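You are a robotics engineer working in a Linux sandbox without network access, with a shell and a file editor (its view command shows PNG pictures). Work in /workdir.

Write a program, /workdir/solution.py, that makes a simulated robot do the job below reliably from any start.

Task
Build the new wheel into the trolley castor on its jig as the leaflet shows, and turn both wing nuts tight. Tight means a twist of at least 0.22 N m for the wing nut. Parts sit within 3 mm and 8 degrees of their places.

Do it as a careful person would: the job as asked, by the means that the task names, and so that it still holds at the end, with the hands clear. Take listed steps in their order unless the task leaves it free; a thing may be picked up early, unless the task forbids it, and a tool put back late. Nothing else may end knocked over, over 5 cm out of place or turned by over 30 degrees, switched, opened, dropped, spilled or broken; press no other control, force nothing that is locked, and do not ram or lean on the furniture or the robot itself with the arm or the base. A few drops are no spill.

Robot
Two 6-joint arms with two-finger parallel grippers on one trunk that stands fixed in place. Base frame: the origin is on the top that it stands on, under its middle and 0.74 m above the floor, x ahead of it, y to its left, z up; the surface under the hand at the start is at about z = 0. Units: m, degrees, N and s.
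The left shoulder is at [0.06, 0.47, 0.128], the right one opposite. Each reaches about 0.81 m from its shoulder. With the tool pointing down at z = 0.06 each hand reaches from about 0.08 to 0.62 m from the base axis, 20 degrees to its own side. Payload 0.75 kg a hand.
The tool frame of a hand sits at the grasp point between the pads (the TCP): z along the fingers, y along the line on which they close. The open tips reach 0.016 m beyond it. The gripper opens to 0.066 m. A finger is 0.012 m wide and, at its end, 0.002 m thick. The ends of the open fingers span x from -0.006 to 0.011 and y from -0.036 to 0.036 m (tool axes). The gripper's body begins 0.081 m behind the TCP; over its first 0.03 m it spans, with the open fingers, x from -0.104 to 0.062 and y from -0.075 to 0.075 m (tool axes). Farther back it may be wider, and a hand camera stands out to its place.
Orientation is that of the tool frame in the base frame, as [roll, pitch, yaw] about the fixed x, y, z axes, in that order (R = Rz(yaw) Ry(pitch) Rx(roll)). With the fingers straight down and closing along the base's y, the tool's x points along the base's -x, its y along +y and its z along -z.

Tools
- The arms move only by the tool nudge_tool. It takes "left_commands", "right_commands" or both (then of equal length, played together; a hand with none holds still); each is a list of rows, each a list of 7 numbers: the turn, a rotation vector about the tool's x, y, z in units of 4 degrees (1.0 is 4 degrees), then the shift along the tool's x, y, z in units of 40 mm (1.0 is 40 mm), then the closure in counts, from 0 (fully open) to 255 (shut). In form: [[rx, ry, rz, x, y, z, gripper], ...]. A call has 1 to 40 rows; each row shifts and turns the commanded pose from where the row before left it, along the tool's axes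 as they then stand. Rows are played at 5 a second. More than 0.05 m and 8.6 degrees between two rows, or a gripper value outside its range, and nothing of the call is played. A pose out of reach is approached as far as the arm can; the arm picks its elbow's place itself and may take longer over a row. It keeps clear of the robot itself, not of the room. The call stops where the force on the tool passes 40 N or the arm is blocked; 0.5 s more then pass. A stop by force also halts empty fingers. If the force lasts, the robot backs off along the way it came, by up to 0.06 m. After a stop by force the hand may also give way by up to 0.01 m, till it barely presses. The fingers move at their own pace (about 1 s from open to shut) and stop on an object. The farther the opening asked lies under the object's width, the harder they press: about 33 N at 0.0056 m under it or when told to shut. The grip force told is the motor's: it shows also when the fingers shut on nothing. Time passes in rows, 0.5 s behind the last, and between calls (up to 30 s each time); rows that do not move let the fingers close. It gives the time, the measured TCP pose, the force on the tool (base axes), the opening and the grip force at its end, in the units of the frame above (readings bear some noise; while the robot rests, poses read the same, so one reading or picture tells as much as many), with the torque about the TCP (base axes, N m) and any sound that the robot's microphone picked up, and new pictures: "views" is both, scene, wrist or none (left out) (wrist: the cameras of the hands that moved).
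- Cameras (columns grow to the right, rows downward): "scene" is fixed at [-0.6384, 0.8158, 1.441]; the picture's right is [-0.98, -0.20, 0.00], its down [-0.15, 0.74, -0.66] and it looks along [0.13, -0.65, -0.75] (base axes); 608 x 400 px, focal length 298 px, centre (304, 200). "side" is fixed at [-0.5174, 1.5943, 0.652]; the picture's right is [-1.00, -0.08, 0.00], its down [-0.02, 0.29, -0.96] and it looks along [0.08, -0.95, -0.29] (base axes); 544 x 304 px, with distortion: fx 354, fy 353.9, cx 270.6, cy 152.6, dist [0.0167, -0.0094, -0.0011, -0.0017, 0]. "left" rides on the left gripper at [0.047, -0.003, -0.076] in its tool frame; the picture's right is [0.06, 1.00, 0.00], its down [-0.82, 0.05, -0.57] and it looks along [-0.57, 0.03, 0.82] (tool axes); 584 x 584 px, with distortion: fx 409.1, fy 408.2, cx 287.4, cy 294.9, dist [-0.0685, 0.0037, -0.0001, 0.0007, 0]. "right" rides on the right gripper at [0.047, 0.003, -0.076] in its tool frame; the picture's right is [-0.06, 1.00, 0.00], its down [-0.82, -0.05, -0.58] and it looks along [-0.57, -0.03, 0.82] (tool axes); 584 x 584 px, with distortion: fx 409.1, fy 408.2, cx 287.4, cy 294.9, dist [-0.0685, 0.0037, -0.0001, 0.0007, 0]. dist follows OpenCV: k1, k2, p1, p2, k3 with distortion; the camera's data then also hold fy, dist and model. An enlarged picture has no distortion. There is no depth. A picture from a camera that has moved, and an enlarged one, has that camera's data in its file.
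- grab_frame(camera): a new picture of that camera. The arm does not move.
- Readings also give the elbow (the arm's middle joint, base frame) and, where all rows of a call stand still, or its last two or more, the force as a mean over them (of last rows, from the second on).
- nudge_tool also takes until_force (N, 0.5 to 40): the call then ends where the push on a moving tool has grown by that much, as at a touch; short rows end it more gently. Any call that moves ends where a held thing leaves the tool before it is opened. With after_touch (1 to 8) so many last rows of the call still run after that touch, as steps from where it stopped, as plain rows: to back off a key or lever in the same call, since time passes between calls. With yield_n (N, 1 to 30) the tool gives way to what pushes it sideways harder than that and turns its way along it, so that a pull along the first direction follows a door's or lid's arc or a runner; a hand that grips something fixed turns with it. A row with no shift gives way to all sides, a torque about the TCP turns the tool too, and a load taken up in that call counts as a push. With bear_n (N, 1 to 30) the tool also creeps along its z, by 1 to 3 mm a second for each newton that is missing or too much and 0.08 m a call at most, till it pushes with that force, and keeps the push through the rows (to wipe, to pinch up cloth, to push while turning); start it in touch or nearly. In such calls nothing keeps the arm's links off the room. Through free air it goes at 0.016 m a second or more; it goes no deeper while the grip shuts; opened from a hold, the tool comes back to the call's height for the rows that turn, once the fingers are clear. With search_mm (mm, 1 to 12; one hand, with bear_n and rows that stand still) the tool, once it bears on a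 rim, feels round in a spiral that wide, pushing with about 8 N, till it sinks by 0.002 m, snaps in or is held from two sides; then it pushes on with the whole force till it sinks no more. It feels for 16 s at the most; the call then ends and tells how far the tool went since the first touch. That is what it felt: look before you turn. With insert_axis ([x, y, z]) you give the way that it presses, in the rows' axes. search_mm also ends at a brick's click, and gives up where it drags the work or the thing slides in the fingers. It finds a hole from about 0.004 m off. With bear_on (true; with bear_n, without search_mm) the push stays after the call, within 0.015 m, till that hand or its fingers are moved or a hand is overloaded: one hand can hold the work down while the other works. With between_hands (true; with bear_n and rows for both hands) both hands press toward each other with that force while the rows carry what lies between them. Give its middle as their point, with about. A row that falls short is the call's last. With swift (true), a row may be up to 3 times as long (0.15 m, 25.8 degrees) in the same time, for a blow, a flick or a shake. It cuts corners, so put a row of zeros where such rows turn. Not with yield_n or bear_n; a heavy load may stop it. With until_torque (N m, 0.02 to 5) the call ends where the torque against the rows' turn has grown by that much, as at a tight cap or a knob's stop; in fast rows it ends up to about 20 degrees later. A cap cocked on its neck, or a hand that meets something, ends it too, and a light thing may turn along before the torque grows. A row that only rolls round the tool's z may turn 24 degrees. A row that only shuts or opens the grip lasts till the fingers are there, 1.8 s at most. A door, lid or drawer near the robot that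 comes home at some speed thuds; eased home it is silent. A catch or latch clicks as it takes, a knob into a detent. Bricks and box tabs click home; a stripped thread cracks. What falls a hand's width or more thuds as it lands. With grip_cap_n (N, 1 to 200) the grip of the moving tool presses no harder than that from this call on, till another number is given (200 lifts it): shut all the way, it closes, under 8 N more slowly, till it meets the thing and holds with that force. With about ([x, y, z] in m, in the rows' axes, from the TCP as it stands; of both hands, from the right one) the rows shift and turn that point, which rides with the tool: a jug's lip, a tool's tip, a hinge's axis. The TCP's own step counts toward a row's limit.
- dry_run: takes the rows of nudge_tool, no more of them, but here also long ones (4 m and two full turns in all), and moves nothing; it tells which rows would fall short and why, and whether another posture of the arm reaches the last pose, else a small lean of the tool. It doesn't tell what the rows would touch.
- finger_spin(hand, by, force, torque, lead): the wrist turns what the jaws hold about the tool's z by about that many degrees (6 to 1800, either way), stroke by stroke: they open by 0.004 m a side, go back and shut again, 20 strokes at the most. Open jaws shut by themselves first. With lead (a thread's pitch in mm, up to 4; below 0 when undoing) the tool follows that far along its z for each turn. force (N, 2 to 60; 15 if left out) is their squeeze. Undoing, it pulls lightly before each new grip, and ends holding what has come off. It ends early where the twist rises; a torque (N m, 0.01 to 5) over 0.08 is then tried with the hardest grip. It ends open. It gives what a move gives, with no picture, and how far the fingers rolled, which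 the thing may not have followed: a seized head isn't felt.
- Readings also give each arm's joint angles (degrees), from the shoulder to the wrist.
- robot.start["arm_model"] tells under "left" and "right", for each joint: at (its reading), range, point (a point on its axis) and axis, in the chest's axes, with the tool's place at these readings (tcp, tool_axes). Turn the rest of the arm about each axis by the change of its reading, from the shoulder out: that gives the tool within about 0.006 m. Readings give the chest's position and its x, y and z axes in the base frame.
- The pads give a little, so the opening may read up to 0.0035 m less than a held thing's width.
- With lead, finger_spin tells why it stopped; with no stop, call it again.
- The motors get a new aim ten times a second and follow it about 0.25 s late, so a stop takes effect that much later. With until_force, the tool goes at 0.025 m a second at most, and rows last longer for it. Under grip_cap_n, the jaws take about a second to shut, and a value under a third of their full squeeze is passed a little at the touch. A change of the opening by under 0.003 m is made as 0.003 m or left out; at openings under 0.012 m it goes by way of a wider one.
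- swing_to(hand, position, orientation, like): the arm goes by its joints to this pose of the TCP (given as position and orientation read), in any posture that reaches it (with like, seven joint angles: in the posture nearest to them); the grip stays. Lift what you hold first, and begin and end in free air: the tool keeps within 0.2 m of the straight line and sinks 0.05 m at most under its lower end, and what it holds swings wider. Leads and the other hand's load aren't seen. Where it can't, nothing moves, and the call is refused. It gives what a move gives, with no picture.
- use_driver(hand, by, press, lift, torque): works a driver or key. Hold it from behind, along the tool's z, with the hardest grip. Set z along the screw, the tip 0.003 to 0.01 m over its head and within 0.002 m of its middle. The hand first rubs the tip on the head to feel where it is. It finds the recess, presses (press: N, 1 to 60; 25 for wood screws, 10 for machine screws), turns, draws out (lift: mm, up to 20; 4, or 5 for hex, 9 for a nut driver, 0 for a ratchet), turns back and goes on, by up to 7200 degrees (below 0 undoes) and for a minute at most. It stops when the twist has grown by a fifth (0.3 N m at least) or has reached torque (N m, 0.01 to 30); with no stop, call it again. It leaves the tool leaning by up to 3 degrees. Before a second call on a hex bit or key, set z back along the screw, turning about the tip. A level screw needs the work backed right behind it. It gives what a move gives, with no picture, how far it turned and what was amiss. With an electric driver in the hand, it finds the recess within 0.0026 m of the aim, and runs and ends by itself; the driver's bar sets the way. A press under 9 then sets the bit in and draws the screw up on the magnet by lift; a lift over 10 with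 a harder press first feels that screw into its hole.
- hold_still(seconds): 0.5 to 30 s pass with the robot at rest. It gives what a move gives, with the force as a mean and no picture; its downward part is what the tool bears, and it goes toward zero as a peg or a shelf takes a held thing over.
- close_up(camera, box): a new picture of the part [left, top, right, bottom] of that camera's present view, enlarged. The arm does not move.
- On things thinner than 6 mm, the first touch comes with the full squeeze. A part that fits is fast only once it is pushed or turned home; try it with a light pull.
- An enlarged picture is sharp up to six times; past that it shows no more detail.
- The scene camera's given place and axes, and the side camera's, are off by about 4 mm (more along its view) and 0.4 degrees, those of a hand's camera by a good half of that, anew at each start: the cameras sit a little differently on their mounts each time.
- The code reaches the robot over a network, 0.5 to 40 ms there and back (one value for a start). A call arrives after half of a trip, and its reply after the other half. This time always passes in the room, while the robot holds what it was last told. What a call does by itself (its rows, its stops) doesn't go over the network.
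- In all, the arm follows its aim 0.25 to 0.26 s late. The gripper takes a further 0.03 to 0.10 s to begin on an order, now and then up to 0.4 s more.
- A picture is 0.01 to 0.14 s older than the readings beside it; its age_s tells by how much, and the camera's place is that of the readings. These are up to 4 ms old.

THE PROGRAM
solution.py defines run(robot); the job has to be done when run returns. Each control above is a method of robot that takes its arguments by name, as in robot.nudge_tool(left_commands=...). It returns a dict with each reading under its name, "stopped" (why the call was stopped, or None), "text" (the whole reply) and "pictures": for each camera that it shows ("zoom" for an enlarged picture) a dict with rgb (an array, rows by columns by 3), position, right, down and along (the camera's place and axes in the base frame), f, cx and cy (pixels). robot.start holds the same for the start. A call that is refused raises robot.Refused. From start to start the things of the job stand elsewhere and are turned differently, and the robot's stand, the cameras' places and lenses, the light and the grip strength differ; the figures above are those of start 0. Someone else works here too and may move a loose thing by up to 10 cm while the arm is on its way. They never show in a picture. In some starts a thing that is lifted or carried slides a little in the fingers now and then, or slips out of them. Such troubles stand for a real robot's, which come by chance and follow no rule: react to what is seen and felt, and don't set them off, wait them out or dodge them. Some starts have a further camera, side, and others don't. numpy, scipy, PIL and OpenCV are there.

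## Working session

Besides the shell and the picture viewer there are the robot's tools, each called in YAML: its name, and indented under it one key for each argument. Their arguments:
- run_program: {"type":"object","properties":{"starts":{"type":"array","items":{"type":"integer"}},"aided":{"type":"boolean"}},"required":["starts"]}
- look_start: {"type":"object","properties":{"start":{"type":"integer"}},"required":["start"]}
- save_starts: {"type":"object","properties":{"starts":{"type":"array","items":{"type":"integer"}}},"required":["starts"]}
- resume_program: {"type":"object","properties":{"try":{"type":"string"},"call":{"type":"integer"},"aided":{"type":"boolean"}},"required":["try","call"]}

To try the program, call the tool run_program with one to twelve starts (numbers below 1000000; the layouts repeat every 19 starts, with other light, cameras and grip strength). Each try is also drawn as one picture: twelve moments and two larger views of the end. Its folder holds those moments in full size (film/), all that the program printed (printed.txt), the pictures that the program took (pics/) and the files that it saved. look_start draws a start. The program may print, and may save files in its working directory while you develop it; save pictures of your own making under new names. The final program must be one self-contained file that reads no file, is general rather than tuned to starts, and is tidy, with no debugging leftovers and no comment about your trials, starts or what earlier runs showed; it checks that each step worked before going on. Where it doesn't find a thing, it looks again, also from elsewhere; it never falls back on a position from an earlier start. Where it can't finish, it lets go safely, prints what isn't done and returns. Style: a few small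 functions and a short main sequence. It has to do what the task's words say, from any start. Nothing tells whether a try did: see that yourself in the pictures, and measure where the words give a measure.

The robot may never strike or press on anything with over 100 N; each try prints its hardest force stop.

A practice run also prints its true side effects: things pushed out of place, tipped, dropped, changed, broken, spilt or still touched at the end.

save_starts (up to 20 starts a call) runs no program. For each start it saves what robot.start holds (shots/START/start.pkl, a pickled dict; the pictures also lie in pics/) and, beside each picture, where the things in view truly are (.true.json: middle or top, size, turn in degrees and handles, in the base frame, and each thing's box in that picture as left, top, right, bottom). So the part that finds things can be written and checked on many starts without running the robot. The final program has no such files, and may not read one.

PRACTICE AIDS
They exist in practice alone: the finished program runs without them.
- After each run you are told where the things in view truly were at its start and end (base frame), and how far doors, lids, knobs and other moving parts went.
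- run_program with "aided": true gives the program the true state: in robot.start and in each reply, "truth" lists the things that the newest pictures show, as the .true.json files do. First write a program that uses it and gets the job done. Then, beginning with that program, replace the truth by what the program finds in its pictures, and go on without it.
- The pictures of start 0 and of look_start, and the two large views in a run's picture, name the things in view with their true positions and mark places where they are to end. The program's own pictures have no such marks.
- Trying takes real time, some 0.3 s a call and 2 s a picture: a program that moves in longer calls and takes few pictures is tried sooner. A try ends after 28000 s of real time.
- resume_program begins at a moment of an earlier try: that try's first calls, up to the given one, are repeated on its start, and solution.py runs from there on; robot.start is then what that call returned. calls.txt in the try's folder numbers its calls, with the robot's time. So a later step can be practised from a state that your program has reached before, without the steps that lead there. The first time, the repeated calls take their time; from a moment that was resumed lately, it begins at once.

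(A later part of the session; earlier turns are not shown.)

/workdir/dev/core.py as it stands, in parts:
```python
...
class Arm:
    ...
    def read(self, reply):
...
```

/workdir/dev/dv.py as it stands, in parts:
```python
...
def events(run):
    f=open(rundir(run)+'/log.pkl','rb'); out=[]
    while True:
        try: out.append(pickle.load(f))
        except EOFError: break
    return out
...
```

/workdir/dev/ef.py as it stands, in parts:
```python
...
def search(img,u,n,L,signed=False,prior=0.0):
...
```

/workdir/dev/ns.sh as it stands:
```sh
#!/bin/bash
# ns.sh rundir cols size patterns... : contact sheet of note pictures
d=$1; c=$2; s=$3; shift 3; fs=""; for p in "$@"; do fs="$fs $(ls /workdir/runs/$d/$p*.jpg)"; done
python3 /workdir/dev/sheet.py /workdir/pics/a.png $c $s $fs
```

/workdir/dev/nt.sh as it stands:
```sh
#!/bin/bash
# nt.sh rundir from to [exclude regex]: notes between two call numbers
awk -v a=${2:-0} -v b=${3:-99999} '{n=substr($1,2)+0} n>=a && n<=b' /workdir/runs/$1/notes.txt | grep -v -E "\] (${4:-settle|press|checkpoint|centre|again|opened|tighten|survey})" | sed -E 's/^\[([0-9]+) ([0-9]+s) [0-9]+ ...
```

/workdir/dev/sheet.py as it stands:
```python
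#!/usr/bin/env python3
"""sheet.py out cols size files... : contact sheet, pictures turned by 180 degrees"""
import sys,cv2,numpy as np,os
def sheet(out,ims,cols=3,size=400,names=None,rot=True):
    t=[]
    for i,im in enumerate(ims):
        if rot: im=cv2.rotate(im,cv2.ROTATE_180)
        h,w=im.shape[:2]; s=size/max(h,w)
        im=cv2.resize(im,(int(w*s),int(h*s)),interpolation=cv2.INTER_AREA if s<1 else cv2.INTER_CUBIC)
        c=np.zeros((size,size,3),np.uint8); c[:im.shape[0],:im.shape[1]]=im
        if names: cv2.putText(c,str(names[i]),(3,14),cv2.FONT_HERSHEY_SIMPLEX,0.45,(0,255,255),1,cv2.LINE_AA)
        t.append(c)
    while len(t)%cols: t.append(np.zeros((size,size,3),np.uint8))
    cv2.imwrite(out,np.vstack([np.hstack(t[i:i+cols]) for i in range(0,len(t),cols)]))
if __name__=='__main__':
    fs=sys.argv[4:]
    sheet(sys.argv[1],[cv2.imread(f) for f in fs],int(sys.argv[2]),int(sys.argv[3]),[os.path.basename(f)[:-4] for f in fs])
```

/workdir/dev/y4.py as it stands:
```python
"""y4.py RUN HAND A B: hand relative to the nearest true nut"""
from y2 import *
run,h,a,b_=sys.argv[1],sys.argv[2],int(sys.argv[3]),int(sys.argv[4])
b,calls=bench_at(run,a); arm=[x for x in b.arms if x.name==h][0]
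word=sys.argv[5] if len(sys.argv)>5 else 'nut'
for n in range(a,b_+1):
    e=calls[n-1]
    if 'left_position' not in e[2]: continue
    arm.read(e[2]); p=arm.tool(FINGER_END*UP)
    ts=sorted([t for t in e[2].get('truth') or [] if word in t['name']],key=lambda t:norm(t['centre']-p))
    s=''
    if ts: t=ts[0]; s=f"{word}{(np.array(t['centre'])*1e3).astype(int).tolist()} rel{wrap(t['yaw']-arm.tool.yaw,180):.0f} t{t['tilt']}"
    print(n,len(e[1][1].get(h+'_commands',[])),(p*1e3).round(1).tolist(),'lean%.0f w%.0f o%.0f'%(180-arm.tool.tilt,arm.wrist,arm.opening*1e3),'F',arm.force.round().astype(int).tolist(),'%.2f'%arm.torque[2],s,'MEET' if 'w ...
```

```bash
cd /workdir && dev/nt.sh 030_start60 350 425 "checkpoint|survey|again|identify|free|inspect" | cut -c1-110 | grep -v "^35[0-9] .*settle"; echo; dev/nt.sh 030_start62 520 625 "checkpoint|survey|again|identify" | cut -c1-130 | grep -v "^5[12][0-9] .*settle" | head -75
```

```text
360 settle miss=[0.58,-0.4,-8.82,-0.1,-0.08,0.28] force=[-2.9,-5.8,-1.0]
361 settle miss=[0.73,-0.5,-3.44,0.1,-0.18,0.27] force=[-2.0,-3.4,4.3]
362 settle miss=[0.53,-0.75,-2.46,0.24,-0.2,0.37] force=[-0.5,-1.4,9.9]
363 settle miss=[0.53,-0.75,-2.46,0.24,-0.2,0.37] force=[-1.4,-1.9,15.8]
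364 settle miss=[0.56,-0.67,-2.37,0.44,-0.29,0.39] force=[-5.2,-13.2,11.1]
365 settle miss=[0.56,-0.78,-2.37,0.44,-0.29,0.39] force=[-6.6,-15.0,13.0]
366 settle miss=[0.56,-0.78,-2.37,0.44,-0.29,0.39] force=[-3.4,-6.3,16.5]
368 opened force=[-0.1,-0.8,1.1] z=85.74
371 placed plate n038 high=3.37 at=[255.4,32.0,65.9] tilt=0.8 sup=0.81/96
372 settle miss=[1.06,1.37,-4.88,-0.05,0.22,0.04] force=[3.2,11.3,0.9]
373 settle miss=[0.22,0.2,-4.67,-0.31,0.39,-0.07] force=[4.1,10.0,0.2]
374 settle miss=[-0.16,0.36,-1.99,-0.17,0.37,0.02] force=[-3.3,-7.4,2.9]
375 settle miss=[-0.16,0.36,-1.99,-0.17,0.37,0.02] force=[-1.6,-5.0,3.4]
376 settle miss=[-0.17,0.26,-1.99,-0.17,0.37,0.02] force=[-2.7,-6.8,4.1]
377 press left=3.23 miss=[-0.05,-0.3,0.03,-0.39,0.32,-0.09] force=[-1.9,-4.4,11.1]
378 press left=3.22 miss=[0.05,-0.29,0.03,-0.47,0.26,-0.09] force=[-2.3,-3.4,13.7]
379 press left=3.21 miss=[-0.14,-0.29,0.01,-0.22,-0.06,-0.07] force=[-3.8,-8.3,16.3]
380 press left=3.13 miss=[-0.05,-0.4,0.01,-0.2,0.08,-0.07] force=[0.7,3.4,18.3]
381 press left=3.14 miss=[-0.06,-0.4,0.01,-0.13,0.15,-0.07] force=[-1.2,-2.2,22.3]
382 press left=3.03 miss=[-0.05,-0.4,0.02,-0.27,0.16,-0.08] force=[2.6,4.5,31.9]
383 press left=3.08 miss=[-0.12,-0.28,0.01,-0.44,-0.1,0.02] force=[-0.1,-0.8,30.6]
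384 press left=3.0 miss=[-0.03,-0.19,0.02,-0.49,0.12,0.01] force=[-2.6,-3.5,32.2]
385 press left=3.02 miss=[-0.05,-0.29,0.03,-0.47,0.27,0.01] force=[-2.8,-4.8,30.4]
386 press left=3.02 miss=[0.05,-0.39,0.03,-0.47,0.27,0.01] force=[2.7,6.2,32.9]
387 press left=2.94 miss=[-0.06,-0.3,0.01,-0.13,0.15,0.03] force=[-7.4,-14.1,28.6]
388 press left=3.01 miss=[-0.05,-0.59,0.01,-0.22,-0.05,0.03] force=[0.5,-1.5,37.6]
389 press left=3.06 miss=[-0.12,-0.68,-0.0,-0.34,-0.4,0.03] force=[3.5,1.4,35.7]
390 STOPPED why=stopped in row 3 (right hand): the force on the tool passed its limit at 40 N (the readings ar
390 press left=3.57 miss=[-0.22,-0.08,0.01,-0.38,-0.18,0.12] force=[-3.0,-7.4,-1.0]
391 risen miss=[-0.61,-0.29,-14.11,-0.18,-0.27,0.13] force=[0.3,1.3,-3.4]
393 placed plate n039 high=3.55 at=[255.3,31.8,66.0] tilt=0.8 sup=0.81/95
394 settle miss=[-0.4,1.0,-12.15,-0.61,0.29,0.09] force=[4.7,11.8,0.9]
395 settle miss=[-0.25,0.75,-9.15,-0.48,0.13,0.08] force=[-1.6,-4.1,0.7]
396 settle miss=[0.6,0.99,-7.34,-0.36,-0.03,0.08] force=[0.4,0.2,2.4]
397 settle miss=[0.02,0.31,-4.15,-0.36,-0.03,0.07] force=[0.2,2.9,0.7]
398 settle miss=[0.23,0.35,-2.16,-0.22,-0.05,0.06] force=[-2.3,-4.3,1.5]
399 settle miss=[0.23,0.35,-2.06,-0.22,-0.05,0.06] force=[-2.1,-4.2,4.1]
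400 settle miss=[0.42,0.11,-1.99,0.06,-0.09,-0.02] force=[-5.2,-10.7,6.9]
401 press left=3.56 miss=[0.38,-0.01,-0.01,0.14,-0.03,-0.01] force=[-3.9,-5.0,10.8]
402 press left=3.59 miss=[0.51,-0.09,0.01,-0.3,-0.12,-0.04] force=[-2.9,-5.8,18.1]
403 press left=3.6 miss=[0.51,0.11,0.02,-0.42,0.04,-0.05] force=[-2.5,-3.5,21.3]
404 press left=3.4 miss=[0.32,0.31,0.02,-0.42,0.04,-0.05] force=[-4.6,-9.7,20.5]
405 press left=3.36 miss=[0.48,0.1,0.02,-0.11,0.29,-0.14] force=[-2.7,-5.6,21.4]
406 press left=3.34 miss=[0.49,0.1,0.0,-0.06,0.07,-0.13] force=[-1.7,-3.5,24.6]
407 STOPPED why=stopped in row 3 (right hand): the force on the tool passed its limit at 40 N (the readings ar
407 press left=3.66 miss=[0.19,0.5,0.01,-0.04,0.21,-0.13] force=[-0.5,-4.3,4.0]
408 risen miss=[0.31,0.51,-13.39,0.14,-0.03,-0.13] force=[0.0,1.1,-3.3]
410 placed plate n040 high=-0.03 at=[254.9,31.6,62.5] tilt=1.5 sup=0.88/100
410 ===== washer 
419 grip arm=right ready=True lean=0.0
424 settle miss=[-0.02,0.92,-13.44,-1.08,0.82,-0.08] force=[1.2,6.5,-1.7]
425 settle miss=[0.63,0.32,-9.43,-1.17,0.55,0.2] force=[-1.7,-2.4,-0.4]

525 gripped opening=36.5 force=32.8
530 free nut n058 at=[266.8,46.5,100.3] tilt=0.5 sup=0.77/101
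530 held shift=[-0.39,0.07,-1.24,-0.0,0.0,-0.05] support=0.77
530 tip n059 shift=[0.39,-0.37,-0.0] at=[255.8,68.5,82.0] tilt=0.0 sup=0.92/34
531 settle miss=[0.06,0.14,-16.85,1.14,0.33,-0.02] force=[3.3,-6.7,-0.5]
532 settle miss=[0.06,-0.17,-14.75,1.14,0.33,0.08] force=[0.2,-1.8,1.9]
533 settle miss=[0.18,-0.21,-13.54,1.05,0.28,0.08] force=[-0.9,1.9,1.1]
534 settle miss=[0.19,0.09,-12.54,1.05,0.28,0.08] force=[0.0,-0.6,2.0]
535 settle miss=[-0.05,0.28,-9.23,0.79,0.13,0.07] force=[-0.5,2.0,1.8]
536 settle miss=[0.32,-0.21,-5.6,0.31,-0.04,0.07] force=[-1.0,2.0,2.7]
537 settle miss=[0.4,-0.35,-2.38,-0.03,-0.24,0.07] force=[-1.6,2.9,0.6]
538 settle miss=[0.2,-0.25,-1.48,-0.03,-0.24,0.07] force=[-2.0,4.6,4.4]
539 settle miss=[0.2,-0.25,-1.48,-0.03,-0.24,0.07] force=[-2.1,4.6,7.1]
540 settle miss=[0.2,-0.25,-1.48,-0.03,-0.24,0.07] force=[-3.0,5.2,10.5]
541 settle miss=[0.24,-0.21,-1.47,-0.21,-0.35,0.07] force=[-4.8,9.5,12.3]
542 settle miss=[0.24,-0.11,-1.07,-0.21,-0.35,0.07] force=[-5.0,12.4,14.5]
545 placed nut n060 high=8.2 at=[255.8,68.4,75.2] tilt=1.6 sup=0.85/130
545 centre miss=[1.21,-0.86,0.28]
547 centre miss=[36.09,12.06,8.4]
548 settle miss=[-8.88,-2.64,-6.73,1.24,0.82,-2.16] force=[-7.0,-5.7,-1.0]
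549 settle miss=[-31.96,-13.97,-8.34,1.34,1.24,-4.26] force=[-2.3,4.6,-0.6]
550 settle miss=[-15.53,-6.16,-7.32,1.21,0.42,-2.36] force=[-1.4,3.7,-0.9]
551 settle miss=[-3.65,-0.71,-7.21,0.94,0.5,-0.46] force=[-2.6,4.0,0.5]
552 settle miss=[-1.57,-0.48,-4.79,0.71,-0.16,-0.16] force=[-1.2,4.0,0.4]
553 settle miss=[1.13,-0.46,-2.97,0.46,-0.92,0.13] force=[-1.4,2.0,0.8]
554 settle miss=[0.08,0.14,-2.45,0.05,-0.26,-0.16] force=[-5.3,8.7,5.7]
555 settle miss=[0.08,0.14,-2.45,0.05,-0.26,-0.16] force=[-4.8,6.5,8.1]
556 settle miss=[0.02,0.21,-2.35,-0.07,-0.01,-0.06] force=[-4.4,8.0,10.7]
556 centre miss=[0.02,0.21,-2.35]
558 stroke wrist=89.95 torque=[0.07,-0.04,-0.05] force=[0.2,0.0,2.1] miss=[-2.98,1.27,3.26]
561 centre miss=[22.44,12.67,4.46]
562 settle miss=[-0.97,-1.65,-4.98,0.45,0.27,-1.29] force=[-0.9,-11.7,-3.1]
563 settle miss=[-2.45,-1.35,-4.7,0.8,0.1,-0.99] force=[-5.1,-3.0,2.3]
564 settle miss=[-2.72,-1.54,-4.7,0.85,-0.03,-0.49] force=[-5.4,-0.5,3.8]
565 settle miss=[-2.92,-1.33,-5.01,1.28,-0.91,-0.2] force=[-5.0,-0.7,5.9]
566 settle miss=[-3.15,-1.26,-4.6,0.8,0.11,-0.09] force=[-5.3,1.9,5.0]
567 settle miss=[-2.83,-0.87,-4.09,0.76,0.02,-0.19] force=[-4.6,4.0,3.2]
568 settle miss=[-2.59,-0.6,-4.1,1.02,-0.56,-0.6] force=[-2.7,2.2,2.9]
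568 centre miss=[-2.59,-0.6,-4.1]
568 settle miss=[-2.59,-0.6,-4.1,1.03,-0.55,0.0] force=[-2.7,2.2,2.9]
569 settle miss=[-2.38,-0.22,-2.48,0.58,-0.11,0.0] force=[-3.3,2.5,5.7]
570 settle miss=[-2.23,-0.02,-2.07,0.58,-0.34,-0.1] force=[-3.0,2.6,8.3]
571 settle miss=[-2.2,-0.01,-2.07,0.63,-0.47,-0.2] force=[-2.0,2.5,9.3]
572 settle miss=[-2.18,-0.05,-2.17,0.49,-0.52,-0.2] force=[-1.8,1.7,12.1]
573 settle miss=[-2.12,-0.04,-2.06,0.13,0.1,-0.29] force=[-1.1,2.1,12.4]
574 settle miss=[-2.09,-0.09,-2.14,-0.04,-0.03,-0.3] force=[-0.2,2.3,11.6]
575 settle miss=[-1.95,-0.18,-2.15,0.0,-0.17,-0.2] force=[1.4,-0.4,10.5]
575 centre miss=[-1.95,-0.18,-2.15]
577 stroke wrist=89.42 torque=[0.13,0.03,-0.01] force=[0.7,-0.4,1.3] miss=[4.18,-4.26,8.03]
580 centre miss=[9.91,-1.98,9.44]
581 settle miss=[-3.88,-3.01,-5.17,0.22,0.24,-1.25] force=[-0.1,-1.4,-2.2]
582 settle miss=[-4.89,-2.16,-5.29,0.78,-0.2,-1.06] force=[-2.8,6.5,0.9]
583 settle miss=[0.61,0.88,-3.78,0.54,0.0,0.35] force=[-0.9,4.9,0.6]
584 settle miss=[-0.56,0.75,-2.48,0.44,0.27,0.45] force=[-2.4,4.2,-0.2]
585 settle miss=[-0.65,1.09,-1.76,0.22,0.25,-0.15] force=[-2.4,5.9,1.5]
586 settle miss=[-0.51,1.04,-1.85,0.05,0.1,-0.15] force=[-1.5,6.2,4.1]
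587 settle miss=[-0.51,1.04,-1.85,0.05,0.1,-0.15] force=[-1.0,2.5,5.9]
588 settle miss=[-0.41,1.01,-1.85,-0.05,0.14,-0.05] force=[-1.3,4.6,5.6]
589 settle miss=[-0.41,1.01,-1.85,-0.05,0.14,-0.05] force=[-0.3,1.4,7.1]
590 settle miss=[-0.37,0.91,-1.92,-0.44,-0.02,0.05] force=[-0.2,1.9,5.6]
590 centre miss=[-0.37,0.91,-1.92]
592 stroke wrist=89.9 torque=[0.04,-0.01,-0.06] force=[-0.6,1.2,1.9] miss=[1.6,-1.51,3.73]
595 centre miss=[19.36,6.5,3.82]
596 settle miss=[-9.08,-5.25,-3.46,0.14,0.09,-2.08] force=[0.6,-7.7,0.0]
597 settle miss=[-9.01,-5.14,-3.47,0.55,-0.65,-1.98] force=[-3.8,5.8,6.0]
598 settle miss=[-7.87,-4.35,-1.96,0.13,0.1,-1.28] force=[-0.6,3.4,6.2]
599 settle miss=[-7.58,-4.06,-2.07,0.51,-0.74,-1.48] force=[-0.8,8.9,7.3]
600 settle miss=[-5.74,-2.67,-2.07,0.45,-0.38,-0.78] force=[2.2,6.1,7.9]
601 settle miss=[-2.68,0.98,-1.68,0.58,0.33,0.22] force=[4.0,3.0,7.8]
602 settle miss=[-2.59,0.86,-1.68,0.49,0.37,0.23] force=[4.6,3.0,10.0]
603 settle miss=[1.25,-0.76,-2.15,0.05,-0.53,-0.18] force=[3.7,3.6,9.2]
604 settle miss=[1.12,-0.67,-2.15,0.0,-0.39,-0.08] force=[2.4,7.1,9.1]
604 centre miss=[1.12,-0.67,-2.15]
606 stroke wrist=89.67 torque=[-0.11,-0.01,-0.03] force=[0.3,0.9,0.0] miss=[18.71,7.29,4.26]
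609 placed nut n061 high=10.44 at=[255.6,68.1,77.4] tilt=1.8 sup=0.20/25
```

```bash
cd /workdir/dev && cat tx.py; python3 - <<'EOF'
from dv import *
ev=events('30:62'); calls=[e for e in ev if e[0]=='call']
for n in (543,544,546,547,548,556,557,558,559,560,561,562):
    e=calls[n-1]; k=[k for k in e[1][1] if 'commands' in k]
    if not k: print(n,e[1][0]); continue
    h=k[0].split('_')[0]; o='left' if h=='right' else 'right'
    print(n,h,len(e[1][1][k[0]]),np.round(e[1][1][k[0]][0],2).tolist(),e[2][h+'_position'],e[2][h+'_joint angles'],e[2]['t'])
    if n in(547,561): print('   ',e[2]['text'][:500].split('\n')[0:3], e[2][o+'_position'])
EOF
```

```text
"""tx.py RUN LO HI: texts of calls"""
from dv import *
ev=[e for e in events(sys.argv[1]) if e[0]=='call']
off=int(sys.argv[4]) if len(sys.argv)>4 else 0
for n in range(int(sys.argv[2]),int(sys.argv[3])+1):
    e=ev[n-1-off]
    kw=e[1][1]
    print(n,e[1][0],{k:(len(v) if isinstance(v,list) and k.endswith('commands') else v) for k,v in kw.items()})
    if 'left_position' in e[2]:
        h='right' if 'right_commands' in kw else 'left'
        print('   ',e[2]['stopped'],e[2][h+'_position'],e[2][h+'_orientation'],e[2][h+'_joint angles'])
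        print('   ',[l for l in e[2]['text'].split('\n') if not l.startswith(('left_','right_','chest','t:'))][:3])
543 left 9 [0.0, 0.0, 3.73, 0.0, 0.0, 0.0, 255.0] [0.2541, 0.0717, 0.0974] [63.9, 20.8, 0.0, 86.7, 0.2, 73.9, -129.2] 662.0
544 left 1 [0.0, 0.0, 0.0, 0.0, 0.0, 0.0, 0.0] [0.254, 0.0721, 0.0974] [63.9, 20.8, 0.0, 86.7, 0.2, 74.1, -129.3] 664.0
546 left 1 [0.0, 0.0, 0.0, 0.0, 0.0, 0.0, 73.41] [0.254, 0.0723, 0.0974] [63.9, 20.8, 0.0, 86.7, 0.1, 74.1, -129.3] 665.6
547 left 14 [0.0, 0.0, -4.83, 0.0, 0.0, 0.0, 73.41] [0.2198, 0.0591, 0.0893] [67.9, 21.6, 0.0, 87.2, 1.9, 73.8, 138.8] 668.9
    ['t: 668.9', 'left_position: [0.2198, 0.0591, 0.0893]', 'left_orientation: [177.0, 0.8, -108.5]'] [0.2156, -0.394, 0.1964]
548 left 8 [0.25, 0.22, -0.01, -0.08, -0.06, -0.26, 73.41] [0.2636, 0.0744, 0.1043] [63.0, 19.3, 0.0, 87.6, -0.4, 72.3, 136.7] 671.0
556 left 1 [-0.03, -0.04, 0.03, -0.0, -0.0, 0.05, 73.41] [0.255, 0.0712, 0.1] [64.0, 20.3, 0.0, 86.9, -0.2, 73.5, 135.7] 676.9
557 left 1 [0.0, 0.0, 0.0, 0.0, 0.0, 0.0, 170.0] [0.262, 0.0693, 0.0999] [63.4, 20.6, 0.0, 86.5, -0.4, 72.6, 135.2] 677.8
558 left 12 [0.0, 0.0, 4.69, 0.0, 0.0, 0.0, 170.0] [0.258, 0.0701, 0.0944] [63.8, 21.1, 0.0, 86.8, -0.3, 72.9, -89.9] 681.9
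559 left 2 [0.0, 0.0, -3.12, 0.0, 0.0, 0.0, 170.0] [0.2541, 0.0685, 0.0939] [64.3, 21.1, 0.0, 86.8, -0.2, 72.9, -65.3] 682.8
560 left 1 [0.0, 0.0, 0.0, 0.0, 0.0, 0.0, 73.41] [0.248, 0.0705, 0.0947] [64.7, 21.1, 0.0, 86.8, 0.2, 74.2, -64.2] 683.9
561 left 10 [0.0, 0.0, -4.91, 0.0, 0.0, 0.0, 73.41] [0.233, 0.0588, 0.0932] [66.8, 21.3, 0.0, 86.8, 0.9, 72.9, 129.4] 686.5
    ['t: 686.5', 'left_position: [0.233, 0.0588, 0.0932]', 'left_orientation: [178.7, 0.0, -117.1]'] [0.2156, -0.394, 0.1964]
562 left 6 [0.27, 0.18, -0.04, -0.09, -0.06, -0.29, 73.41] [0.2559, 0.0732, 0.1026] [63.8, 19.6, 0.0, 87.6, -0.2, 73.0, 128.0] 688.2
```

```bash
cd /workdir/dev && python3 - <<'EOF'
from dv import *
ev=events('30:62'); calls=[e for e in ev if e[0]=='call']
for n in (543,547,548,549,558,561):
    e=calls[n-1]
    print(n,[l for l in e[2]['text'].split('\n') if not l.startswith(('right_','chest','t:','left_elbow','left_grip','truth'))][:12])
EOF
cd /workdir; dev/ns.sh 030_start62 3 450 n060 n061; ls runs/030_start62/film
```

```text
543 ['left_position: [0.2541, 0.0717, 0.0974]', 'left_orientation: [-179.0, 1.1, -13.0]', 'left_contact_force: [-5.7, 11.8, 15.0]', 'left_wrist_torque: [-0.03, -0.01, 0.04]', 'left_joint angles: [63.9, 20.8, 0.0, 86.7, 0.2, 73.9, -129.2]', "left joints allow a turn about the tool's z of: [40.0, -300.0]"]
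547 ['left_position: [0.2198, 0.0591, 0.0893]', 'left_orientation: [177.0, 0.8, -108.5]', 'left_contact_force: [-15.6, 6.9, 5.3]', 'left_wrist_torque: [0.09, 0.09, -0.23]', 'left_joint angles: [67.9, 21.6, 0.0, 87.2, 1.9, 73.8, 138.8]', "left joints allow a turn about the tool's z of: [310.0, -30.0]"]
548 ['left_position: [0.2636, 0.0744, 0.1043]', 'left_orientation: [-179.2, -0.3, -106.3]', 'left_contact_force: [-7.0, -5.7, -1.0]', 'left_wrist_torque: [-0.14, 0.39, -0.19]', 'left_joint angles: [63.0, 19.3, 0.0, 87.6, -0.4, 72.3, 136.7]', "left joints allow a turn about the tool's z of: [310.0, -30.0]"]
549 ['left_position: [0.2864, 0.0857, 0.1059]', 'left_orientation: [-178.8, -0.3, -104.2]', 'left_contact_force: [-2.3, 4.6, -0.6]', 'left_wrist_torque: [-0.12, -0.14, 0.0]', 'left_joint angles: [59.8, 19.2, 0.0, 87.5, -0.7, 72.3, 135.7]', "left joints allow a turn about the tool's z of: [310.0, -40.0]"]
558 ['left_position: [0.258, 0.0701, 0.0944]', 'left_orientation: [-179.2, -0.3, 26.2]', 'left_contact_force: [0.2, 0.0, 2.1]', 'left_wrist_torque: [0.07, -0.04, -0.05]', 'left_joint angles: [63.8, 21.1, 0.0, 86.8, -0.3, 72.9, -89.9]', "left joints allow a turn about the tool's z of: [80.0, -260.0]"]
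561 ['left_position: [0.233, 0.0588, 0.0932]', 'left_orientation: [178.7, 0.0, -117.1]', 'left_contact_force: [-8.0, -3.9, 3.9]', 'left_wrist_torque: [0.05, -0.16, -0.24]', 'left_joint angles: [66.8, 21.3, 0.0, 86.8, 0.9, 72.9, 129.4]', "left joints allow a turn about the tool's z of: [300.0, -40.0]"]
00_0s.png
01_46s.png
02_102s.png
03_144s.png
04_200s.png
05_279s.png
06_427s.png
07_591s.png
08_727s.png
09_852s.png
10_1054s.png
11_1214s.png
```

View /workdir/runs/030_start62/film.png

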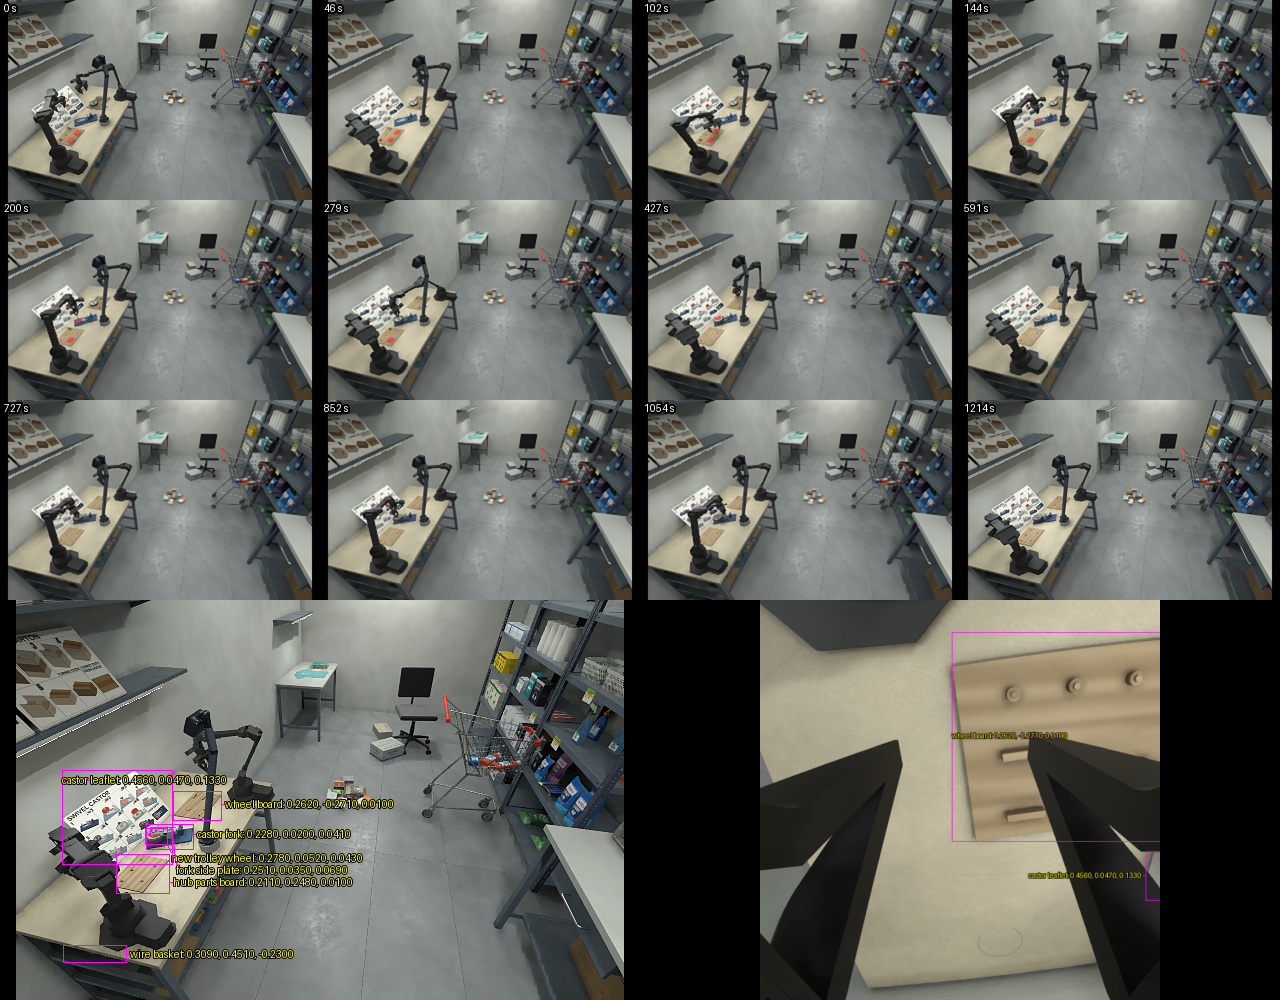

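```bash
cd /workdir/dev && python3 y4.py 30:62 left 536 549; echo; for d in ../runs/029_* ../runs/030_*; do python3 - $d <<'EOF'
import re,sys,numpy as np
L=open(sys.argv[1]+'/notes.txt').read().split('\n'); out=[]
for i,l in enumerate(L):
    if '] centre' in l:
        m=np.array(eval(l.split('miss=')[1]))
        if np.hypot(m[0],m[1])>5 and abs(m[2])<20 or m[2]>4: out.append(l.split()[0][1:]+':'+','.join('%.0f'%v for v in m))
print(sys.argv[1][8:],' '.join(out))
EOF
done
```

```text
536 1 [255.7, 68.3, 85.4] lean0 w-4 o36 F [-1, 2, 3] -0.01 nut[254, 70, 88] rel90 t1  
537 1 [255.6, 68.4, 82.1] lean0 w-4 o36 F [-2, 3, 1] -0.02 nut[254, 71, 85] rel90 t0  
538 1 [255.8, 68.3, 81.2] lean0 w-4 o36 F [-2, 5, 4] -0.02 nut[254, 70, 84] rel90 t0  
539 1 [255.8, 68.3, 81.2] lean0 w-4 o36 F [-2, 5, 7] 0.04 nut[254, 70, 84] rel90 t0  
540 1 [255.8, 68.3, 81.2] lean0 w-4 o36 F [-3, 5, 10] 0.04 nut[254, 70, 84] rel90 t0  
541 1 [255.8, 68.2, 81.2] lean1 w-4 o36 F [-5, 10, 12] -0.01 nut[254, 70, 84] rel90 t0  
542 1 [255.8, 68.1, 80.8] lean1 w-4 o36 F [-5, 12, 14] 0.02 nut[254, 70, 84] rel90 t0  
543 9 [254.6, 68.8, 80.2] lean1 w129 o36 F [-6, 12, 15] 0.04 nut[254, 70, 84] rel-90 t0  
544 1 [254.5, 69.2, 80.2] lean1 w129 o66 F [-2, 3, -2] -0.01 nut[254, 70, 84] rel-90 t0  
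546 1 [254.5, 69.5, 80.2] lean1 w129 o47 F [-1, 4, -1] -0.02 nut[254, 70, 84] rel-90 t0  
547 14 [219.7, 56.3, 72.1] lean3 w-139 o45 F [-16, 7, 5] -0.23 nut[271, 54, 84] rel-2 t0  
548 8 [264.6, 71.0, 87.2] lean1 w-137 o46 F [-7, -6, -1] -0.19 nut[278, 52, 84] rel-43 t0  
549 1 [287.7, 82.4, 88.8] lean2 w-136 o47 F [-2, 5, -1] 0.00 nut[278, 52, 84] rel-59 t0  

029_start25 
029_start26 754:-0,-1,7
029_start32 842:-1,0,5
029_start33 666:1,-1,4 678:-1,0,6
029_start34 679:0,-0,6 701:-2,-0,5 722:1,2,5 760:0,1,5 771:0,2,4 780:1,1,5
029_start39 854:2,-1,5
029_start41 
029_start42 645:-1,3,4
029_start47 530:2,-1,7 558:0,1,6 568:1,2,6 614:2,1,5 866:-0,2,5
029_start50 
030_start57 
030_start58 
030_start59 657:0,1,5 828:-1,2,4 839:0,0,5 856:-0,2,6 893:0,-0,4
030_start60 572:0,-1,6 611:0,-1,4 638:-0,1,6 764:1,1,6 770:2,2,5
030_start61 635:-0,1,7 807:-1,2,4
030_start62 547:36,12,8 561:22,13,4 580:10,-2,9 595:19,6,4 632:2,0,4
030_start63 695:-0,2,7
030_start64 740:-0,-0,4
030_start65 559:0,-1,6 568:-0,-1,6 578:-2,1,8 590:1,1,4 609:-0,-0,4 631:1,0,7 640:0,-0,6 650:-1,1,7 657:-0,2,6 667:3,0,9 755:-1,-0,10 794:0,2,6 817:1,0,4 829:-2,2,6 843:-1,1,7 862:1,-1,4 873:-3,-1,4
030_start66 
030_start67 645:-2,-1,5 860:1,-1,7
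030_start68 609:1,-1,4 761:-0,-2,7
```

```bash
cd /workdir/dev && python3 y4.py 30:65 left 556 582 | cut -c1-70; python3 y4.py 30:65 left 749 757 | cut -c1-70;  python3 y4.py 30:65 right 749 757 | cut -c1-70
```

```text
556 0 [220.0, 398.1, 175.5] lean10 w-19 o66 F [2, 0, 0] 0.02 nut[172, 
558 0 [220.0, 398.1, 175.5] lean10 w-19 o66 F [2, -1, 0] 0.00 nut[172,
559 0 [220.0, 398.1, 175.5] lean10 w-19 o66 F [2, -1, 1] -0.03 nut[172
560 0 [219.9, 398.1, 175.5] lean10 w-19 o66 F [2, -1, 1] 0.04 nut[172,
561 0 [219.9, 398.1, 175.5] lean10 w-19 o66 F [2, -1, 0] 0.04 nut[172,
562 0 [219.9, 398.1, 175.5] lean10 w-19 o66 F [2, -2, 1] 0.00 nut[172,
563 0 [219.9, 398.1, 175.5] lean10 w-19 o66 F [2, -1, 0] 0.03 nut[172,
564 0 [219.9, 398.1, 175.5] lean10 w-19 o66 F [2, -1, 1] 0.00 nut[172,
565 0 [219.9, 398.1, 175.5] lean10 w-19 o66 F [2, -1, 1] 0.02 nut[172,
566 0 [219.9, 398.1, 175.5] lean10 w-19 o66 F [2, -1, 1] 0.02 nut[172,
567 0 [219.9, 398.1, 175.5] lean10 w-19 o66 F [2, -1, 0] 0.01 nut[172,
568 0 [219.9, 398.1, 175.5] lean10 w-19 o66 F [3, -1, 0] 0.01 nut[172,
569 0 [219.9, 398.1, 175.5] lean10 w-19 o66 F [2, -1, 1] -0.01 nut[172
570 0 [219.9, 398.1, 175.5] lean10 w-19 o66 F [2, 0, 0] 0.01 nut[172, 
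571 0 [219.9, 398.1, 175.5] lean10 w-19 o66 F [2, -2, 2] 0.02 nut[172,
572 0 [219.9, 398.1, 175.5] lean10 w-19 o66 F [3, 0, 0] -0.01 nut[172,
573 0 [219.9, 398.1, 175.5] lean10 w-19 o66 F [3, -1, 0] 0.00 nut[172,
574 0 [219.9, 398.1, 175.5] lean10 w-19 o66 F [2, -2, 1] -0.02 nut[172
575 0 [219.9, 398.1, 175.5] lean10 w-19 o66 F [2, -1, 1] 0.01 nut[172,
576 0 [219.9, 398.1, 175.5] lean10 w-19 o66 F [2, -1, 0] 0.00 nut[172,
577 0 [219.9, 398.1, 175.5] lean10 w-19 o66 F [2, 0, 0] 0.01 nut[172, 
578 0 [219.9, 398.1, 175.5] lean10 w-19 o66 F [3, -1, 0] 0.01 nut[172,
579 0 [219.9, 398.1, 175.5] lean10 w-19 o66 F [2, 0, 0] 0.02 nut[172, 
580 0 [219.9, 398.1, 175.5] lean10 w-19 o66 F [2, -1, 1] -0.02 nut[172
581 0 [219.9, 398.1, 175.5] lean10 w-19 o66 F [2, -1, 1] 0.01 nut[172,
582 0 [219.9, 398.1, 175.5] lean10 w-19 o66 F [3, -1, 0] 0.05 nut[172,
749 0 [220.4, 398.5, 172.0] lean10 w-20 o66 F [4, -1, 1] 0.01 nut[172,
750 0 [220.4, 398.5, 172.0] lean10 w-20 o66 F [3, -2, 1] -0.01 nut[172
752 0 [220.4, 398.5, 172.0] lean10 w-20 o66 F [3, -2, 1] 0.00 nut[172,
753 0 [220.4, 398.5, 172.0] lean10 w-20 o66 F [4, -2, 1] 0.05 nut[172,
754 0 [220.4, 398.5, 172.0] lean10 w-20 o66 F [3, -1, 1] 0.01 nut[172,
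755 0 [220.4, 398.5, 172.0] lean10 w-20 o66 F [3, -2, 0] 0.02 nut[172,
756 0 [220.4, 398.5, 172.0] lean10 w-20 o66 F [3, -1, 1] 0.01 nut[172,
757 0 [220.4, 398.5, 172.0] lean10 w-20 o66 F [3, -1, 0] 0.03 nut[172,
749 10 [240.7, 42.7, 82.4] lean1 w129 o36 F [-7, -20, 9] 0.05 nut[236,
750 1 [240.0, 41.7, 83.4] lean1 w129 o66 F [-2, -7, -2] 0.02 nut[236, 
752 1 [241.0, 48.7, 74.6] lean1 w130 o66 F [0, -1, 2] 0.03 nut[236, 45
753 1 [239.6, 46.3, 69.8] lean0 w130 o66 F [1, 3, 2] 0.00 nut[236, 45,
754 1 [239.1, 42.8, 70.4] lean1 w130 o66 F [-3, -9, -1] -0.02 nut[236,
755 1 [240.0, 44.9, 70.7] lean1 w129 o66 F [1, 2, 1] -0.03 nut[236, 45
756 2 [240.0, 44.9, 83.0] lean0 w129 o66 F [1, 2, -3] 0.03 nut[236, 45
757 1 [239.1, 45.0, 79.6] lean0 w130 o66 F [2, 6, 1] -0.02 nut[236, 45
```

```bash
cd /workdir/dev && python3 y4.py 30:65 right 556 582 | cut -c1-60; cat w1.py; python3 - <<'EOF'
from dv import *
ev=events('30:65'); calls=[e for e in ev if e[0]=='call']
for n in range(749,756):
    e=calls[n-1]
    if 'right_commands' in e[1][1]: print(n,np.round(e[1][1]['right_commands'][0],3),e[2]['right_joint angles'])
EOF
```

```text
556 1 [175.6, 71.8, 83.1] lean1 w130 o65 F [0, 0, 0] -0.01 n
558 1 [176.2, 74.6, 75.2] lean2 w130 o65 F [0, 1, 2] 0.02 nu
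559 1 [174.8, 72.9, 74.8] lean1 w130 o65 F [0, -2, 1] -0.02 
560 2 [174.3, 70.6, 80.1] lean0 w130 o65 F [-2, -11, -2] 0.0
561 1 [174.9, 73.3, 80.3] lean0 w130 o65 F [1, -1, 0] -0.01 
562 1 [174.9, 74.1, 79.0] lean0 w130 o47 F [1, 4, 0] 0.01 nu
563 14 [174.6, 73.2, 78.9] lean0 w-139 o47 F [0, 1, 1] 0.01 
564 1 [175.1, 73.4, 78.9] lean0 w-140 o21 F [-1, -1, 0] -0.0
565 12 [178.2, 72.1, 78.3] lean0 w89 o22 F [-1, -9, -2] 0.02
566 2 [175.1, 73.8, 78.5] lean0 w65 o21 F [1, 2, 2] 0.00 nut
567 1 [175.6, 74.0, 78.1] lean0 w65 o47 F [-1, -5, -1] 0.02 
568 10 [175.2, 73.6, 74.7] lean0 w-133 o47 F [0, 1, -1] 0.05
569 2 [174.1, 71.8, 81.9] lean0 w-133 o47 F [1, 5, -2] 0.05 
570 1 [174.1, 72.5, 83.5] lean0 w-133 o47 F [-1, -3, 1] -0.0
571 1 [174.9, 73.4, 82.9] lean0 w-133 o47 F [0, 2, 3] -0.01 
572 1 [175.1, 71.3, 79.7] lean0 w-133 o47 F [-1, -7, -1] 0.0
573 1 [175.4, 72.3, 78.8] lean0 w-132 o47 F [0, -1, 2] 0.01 
574 1 [175.1, 72.0, 77.8] lean0 w-132 o21 F [-2, -9, -2] -0.
575 12 [178.2, 72.3, 77.3] lean1 w89 o22 F [2, 3, 3] 0.00 nu
576 2 [178.3, 72.1, 74.3] lean1 w65 o21 F [1, 2, 0] -0.03 nu
577 1 [178.3, 72.1, 74.3] lean1 w65 o47 F [0, -2, 0] 0.00 nu
578 10 [176.8, 71.1, 72.4] lean1 w-133 o47 F [-2, -6, -3] -0
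579 2 [174.3, 72.2, 89.5] lean1 w-133 o47 F [1, 3, -3] 0.01 
580 1 [175.1, 73.7, 88.0] lean1 w-133 o47 F [0, -1, 0] -0.01
581 1 [175.1, 73.1, 88.1] lean1 w-132 o47 F [0, -2, 0] 0.03 
582 1 [175.4, 71.6, 87.3] lean1 w-132 o47 F [-1, -5, 1] 0.00
from dv import *
import sys
run,hand,a,b=sys.argv[1],sys.argv[2],int(sys.argv[3]),int(sys.argv[4])
ev=events(run); calls=[e for e in ev if e[0]=='call']
class R: start=full(ev[0][2])
arm=Arm(R,hand)
cmd=tool_of(R.start,hand); ca=arm.angles.copy(); prev=ca.copy(); pc=ca.copy()
for i,e in enumerate(calls,1):
    name,kw=e[1]
    if name!='nudge_tool' or hand+'_commands' not in kw: continue
    for r in kw[hand+'_commands']:
        cmd=cmd@Pose(turn(np.radians(np.array(r[:3])*4)),np.array(r[3:6])*0.04); ca=arm.solve(cmd,ca)[0]
    arm.read(e[2])
    if a<=i<=b: print(i,len(kw[hand+'_commands']),'dcmd',np.degrees(ca-pc).round(2),'dq',np.degrees(arm.angles-prev).round(2),'lag',np.degrees(ca-arm.angles).round(2),'F',arm.force,e[2]['stopped'] or '')
    prev=arm.angles.copy(); pc=ca.copy()
749 [  0.      0.      3.559   0.      0.      0.    255.   ] [70.8, 42.3, 0.0, 50.2, 0.3, 88.1, 129.2]
750 [0. 0. 0. 0. 0. 0. 0.] [70.8, 42.4, 0.0, 50.0, 0.3, 88.6, 129.2]
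752 [ 0.019  0.189 -0.001  0.076  0.006  0.048  0.   ] [70.8, 43.2, 0.0, 50.1, 0.8, 86.5, 129.7]
753 [ 0.054 -0.385 -0.144 -0.066 -0.075 -0.001  0.   ] [71.1, 43.2, 0.0, 51.0, 0.1, 86.2, 130.0]
754 [ 0.101 -0.089 -0.123 -0.031 -0.035 -0.     0.   ] [71.1, 43.3, 0.0, 50.8, -0.1, 87.4, 129.7]
755 [-0.086  0.123 -0.024  0.043  0.03  -0.     0.   ] [71.1, 43.4, 0.0, 50.6, -0.1, 86.9, 129.4]
```

```bash
cd /workdir && python3 - <<'EOF'
import glob,re,numpy as np,collections
for d in sorted(glob.glob('runs/02[79]_*')+glob.glob('runs/030_*')):
    kind=None; cur=[]
    for l in open(d+'/notes.txt'):
        if '=====' in l: kind=l.split('=====')[1].strip()
        if '] press' in l: cur.append((float(re.search(r'left=(\S+)',l)[1]),eval(l.split('force=')[1])[2],l.split()[0][1:]))
        if '] risen' in l:
            if kind!='bearing': print(d[5:],kind,cur[0][2],' '.join('%.1f/%.0f'%c[:2] for c in cur[:18]))
            cur=[]
EOF
```

```text
027_start24 washer 425 0.6/8
027_start24 washer 476 -0.2/6
027_start26 brass spacer 195 3.6/1 1.4/2 0.8/6 0.6/11
027_start26 washer 425 0.1/6 -0.8/13 -0.8/16
027_start34 washer 437 0.8/12
027_start35 washer 456 -0.1/10
027_start35 washer 502 -0.4/4
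027_start40 washer 503 -0.5/12 -0.7/12
027_start56 brass spacer 207 5.9/3 0.2/5 0.3/12
027_start56 side plate 442 3.1/16 3.1/21 3.2/20 3.2/23 3.2/24 3.1/24 3.1/32 3.1/32 3.2/30 3.2/34 3.2/32 3.1/3
027_start56 washer 504 -0.4/11
027_start56 washer 559 0.2/10
029_start25 brass spacer 219 0.1/18
029_start26 washer 529 -0.6/5
029_start33 brass spacer 221 -0.5/5
029_start33 washer 517 -0.1/6 -0.2/14
029_start33 washer 571 -0.2/7 -0.2/13
029_start41 washer 467 -1.1/9 -1.3/13
029_start42 brass spacer 191 0.2/11
030_start59 washer 482 -0.1/8
030_start60 side plate 377 3.2/11 3.2/14 3.2/16 3.1/18 3.1/22 3.0/32 3.1/31 3.0/32 3.0/30 3.0/33 2.9/29 3.0/38 3.1/36 3.6/-1
030_start60 side plate 401 3.6/11 3.6/18 3.6/21 3.4/20 3.4/21 3.3/25 3.7/4
030_start60 washer 462 -0.2/5
030_start60 washer 519 0.5/13
030_start61 washer 514 -0.5/11 -0.5/14
030_start61 washer 562 0.5/13
030_start64 washer 435 -0.6/3 -0.9/11
030_start64 washer 491 -0.6/5 -0.5/8
030_start65 washer 430 -0.3/6 -0.4/6
030_start66 washer 415 10.1/2 -2.0/1 -2.1/3
030_start68 washer 493 -0.6/7
```

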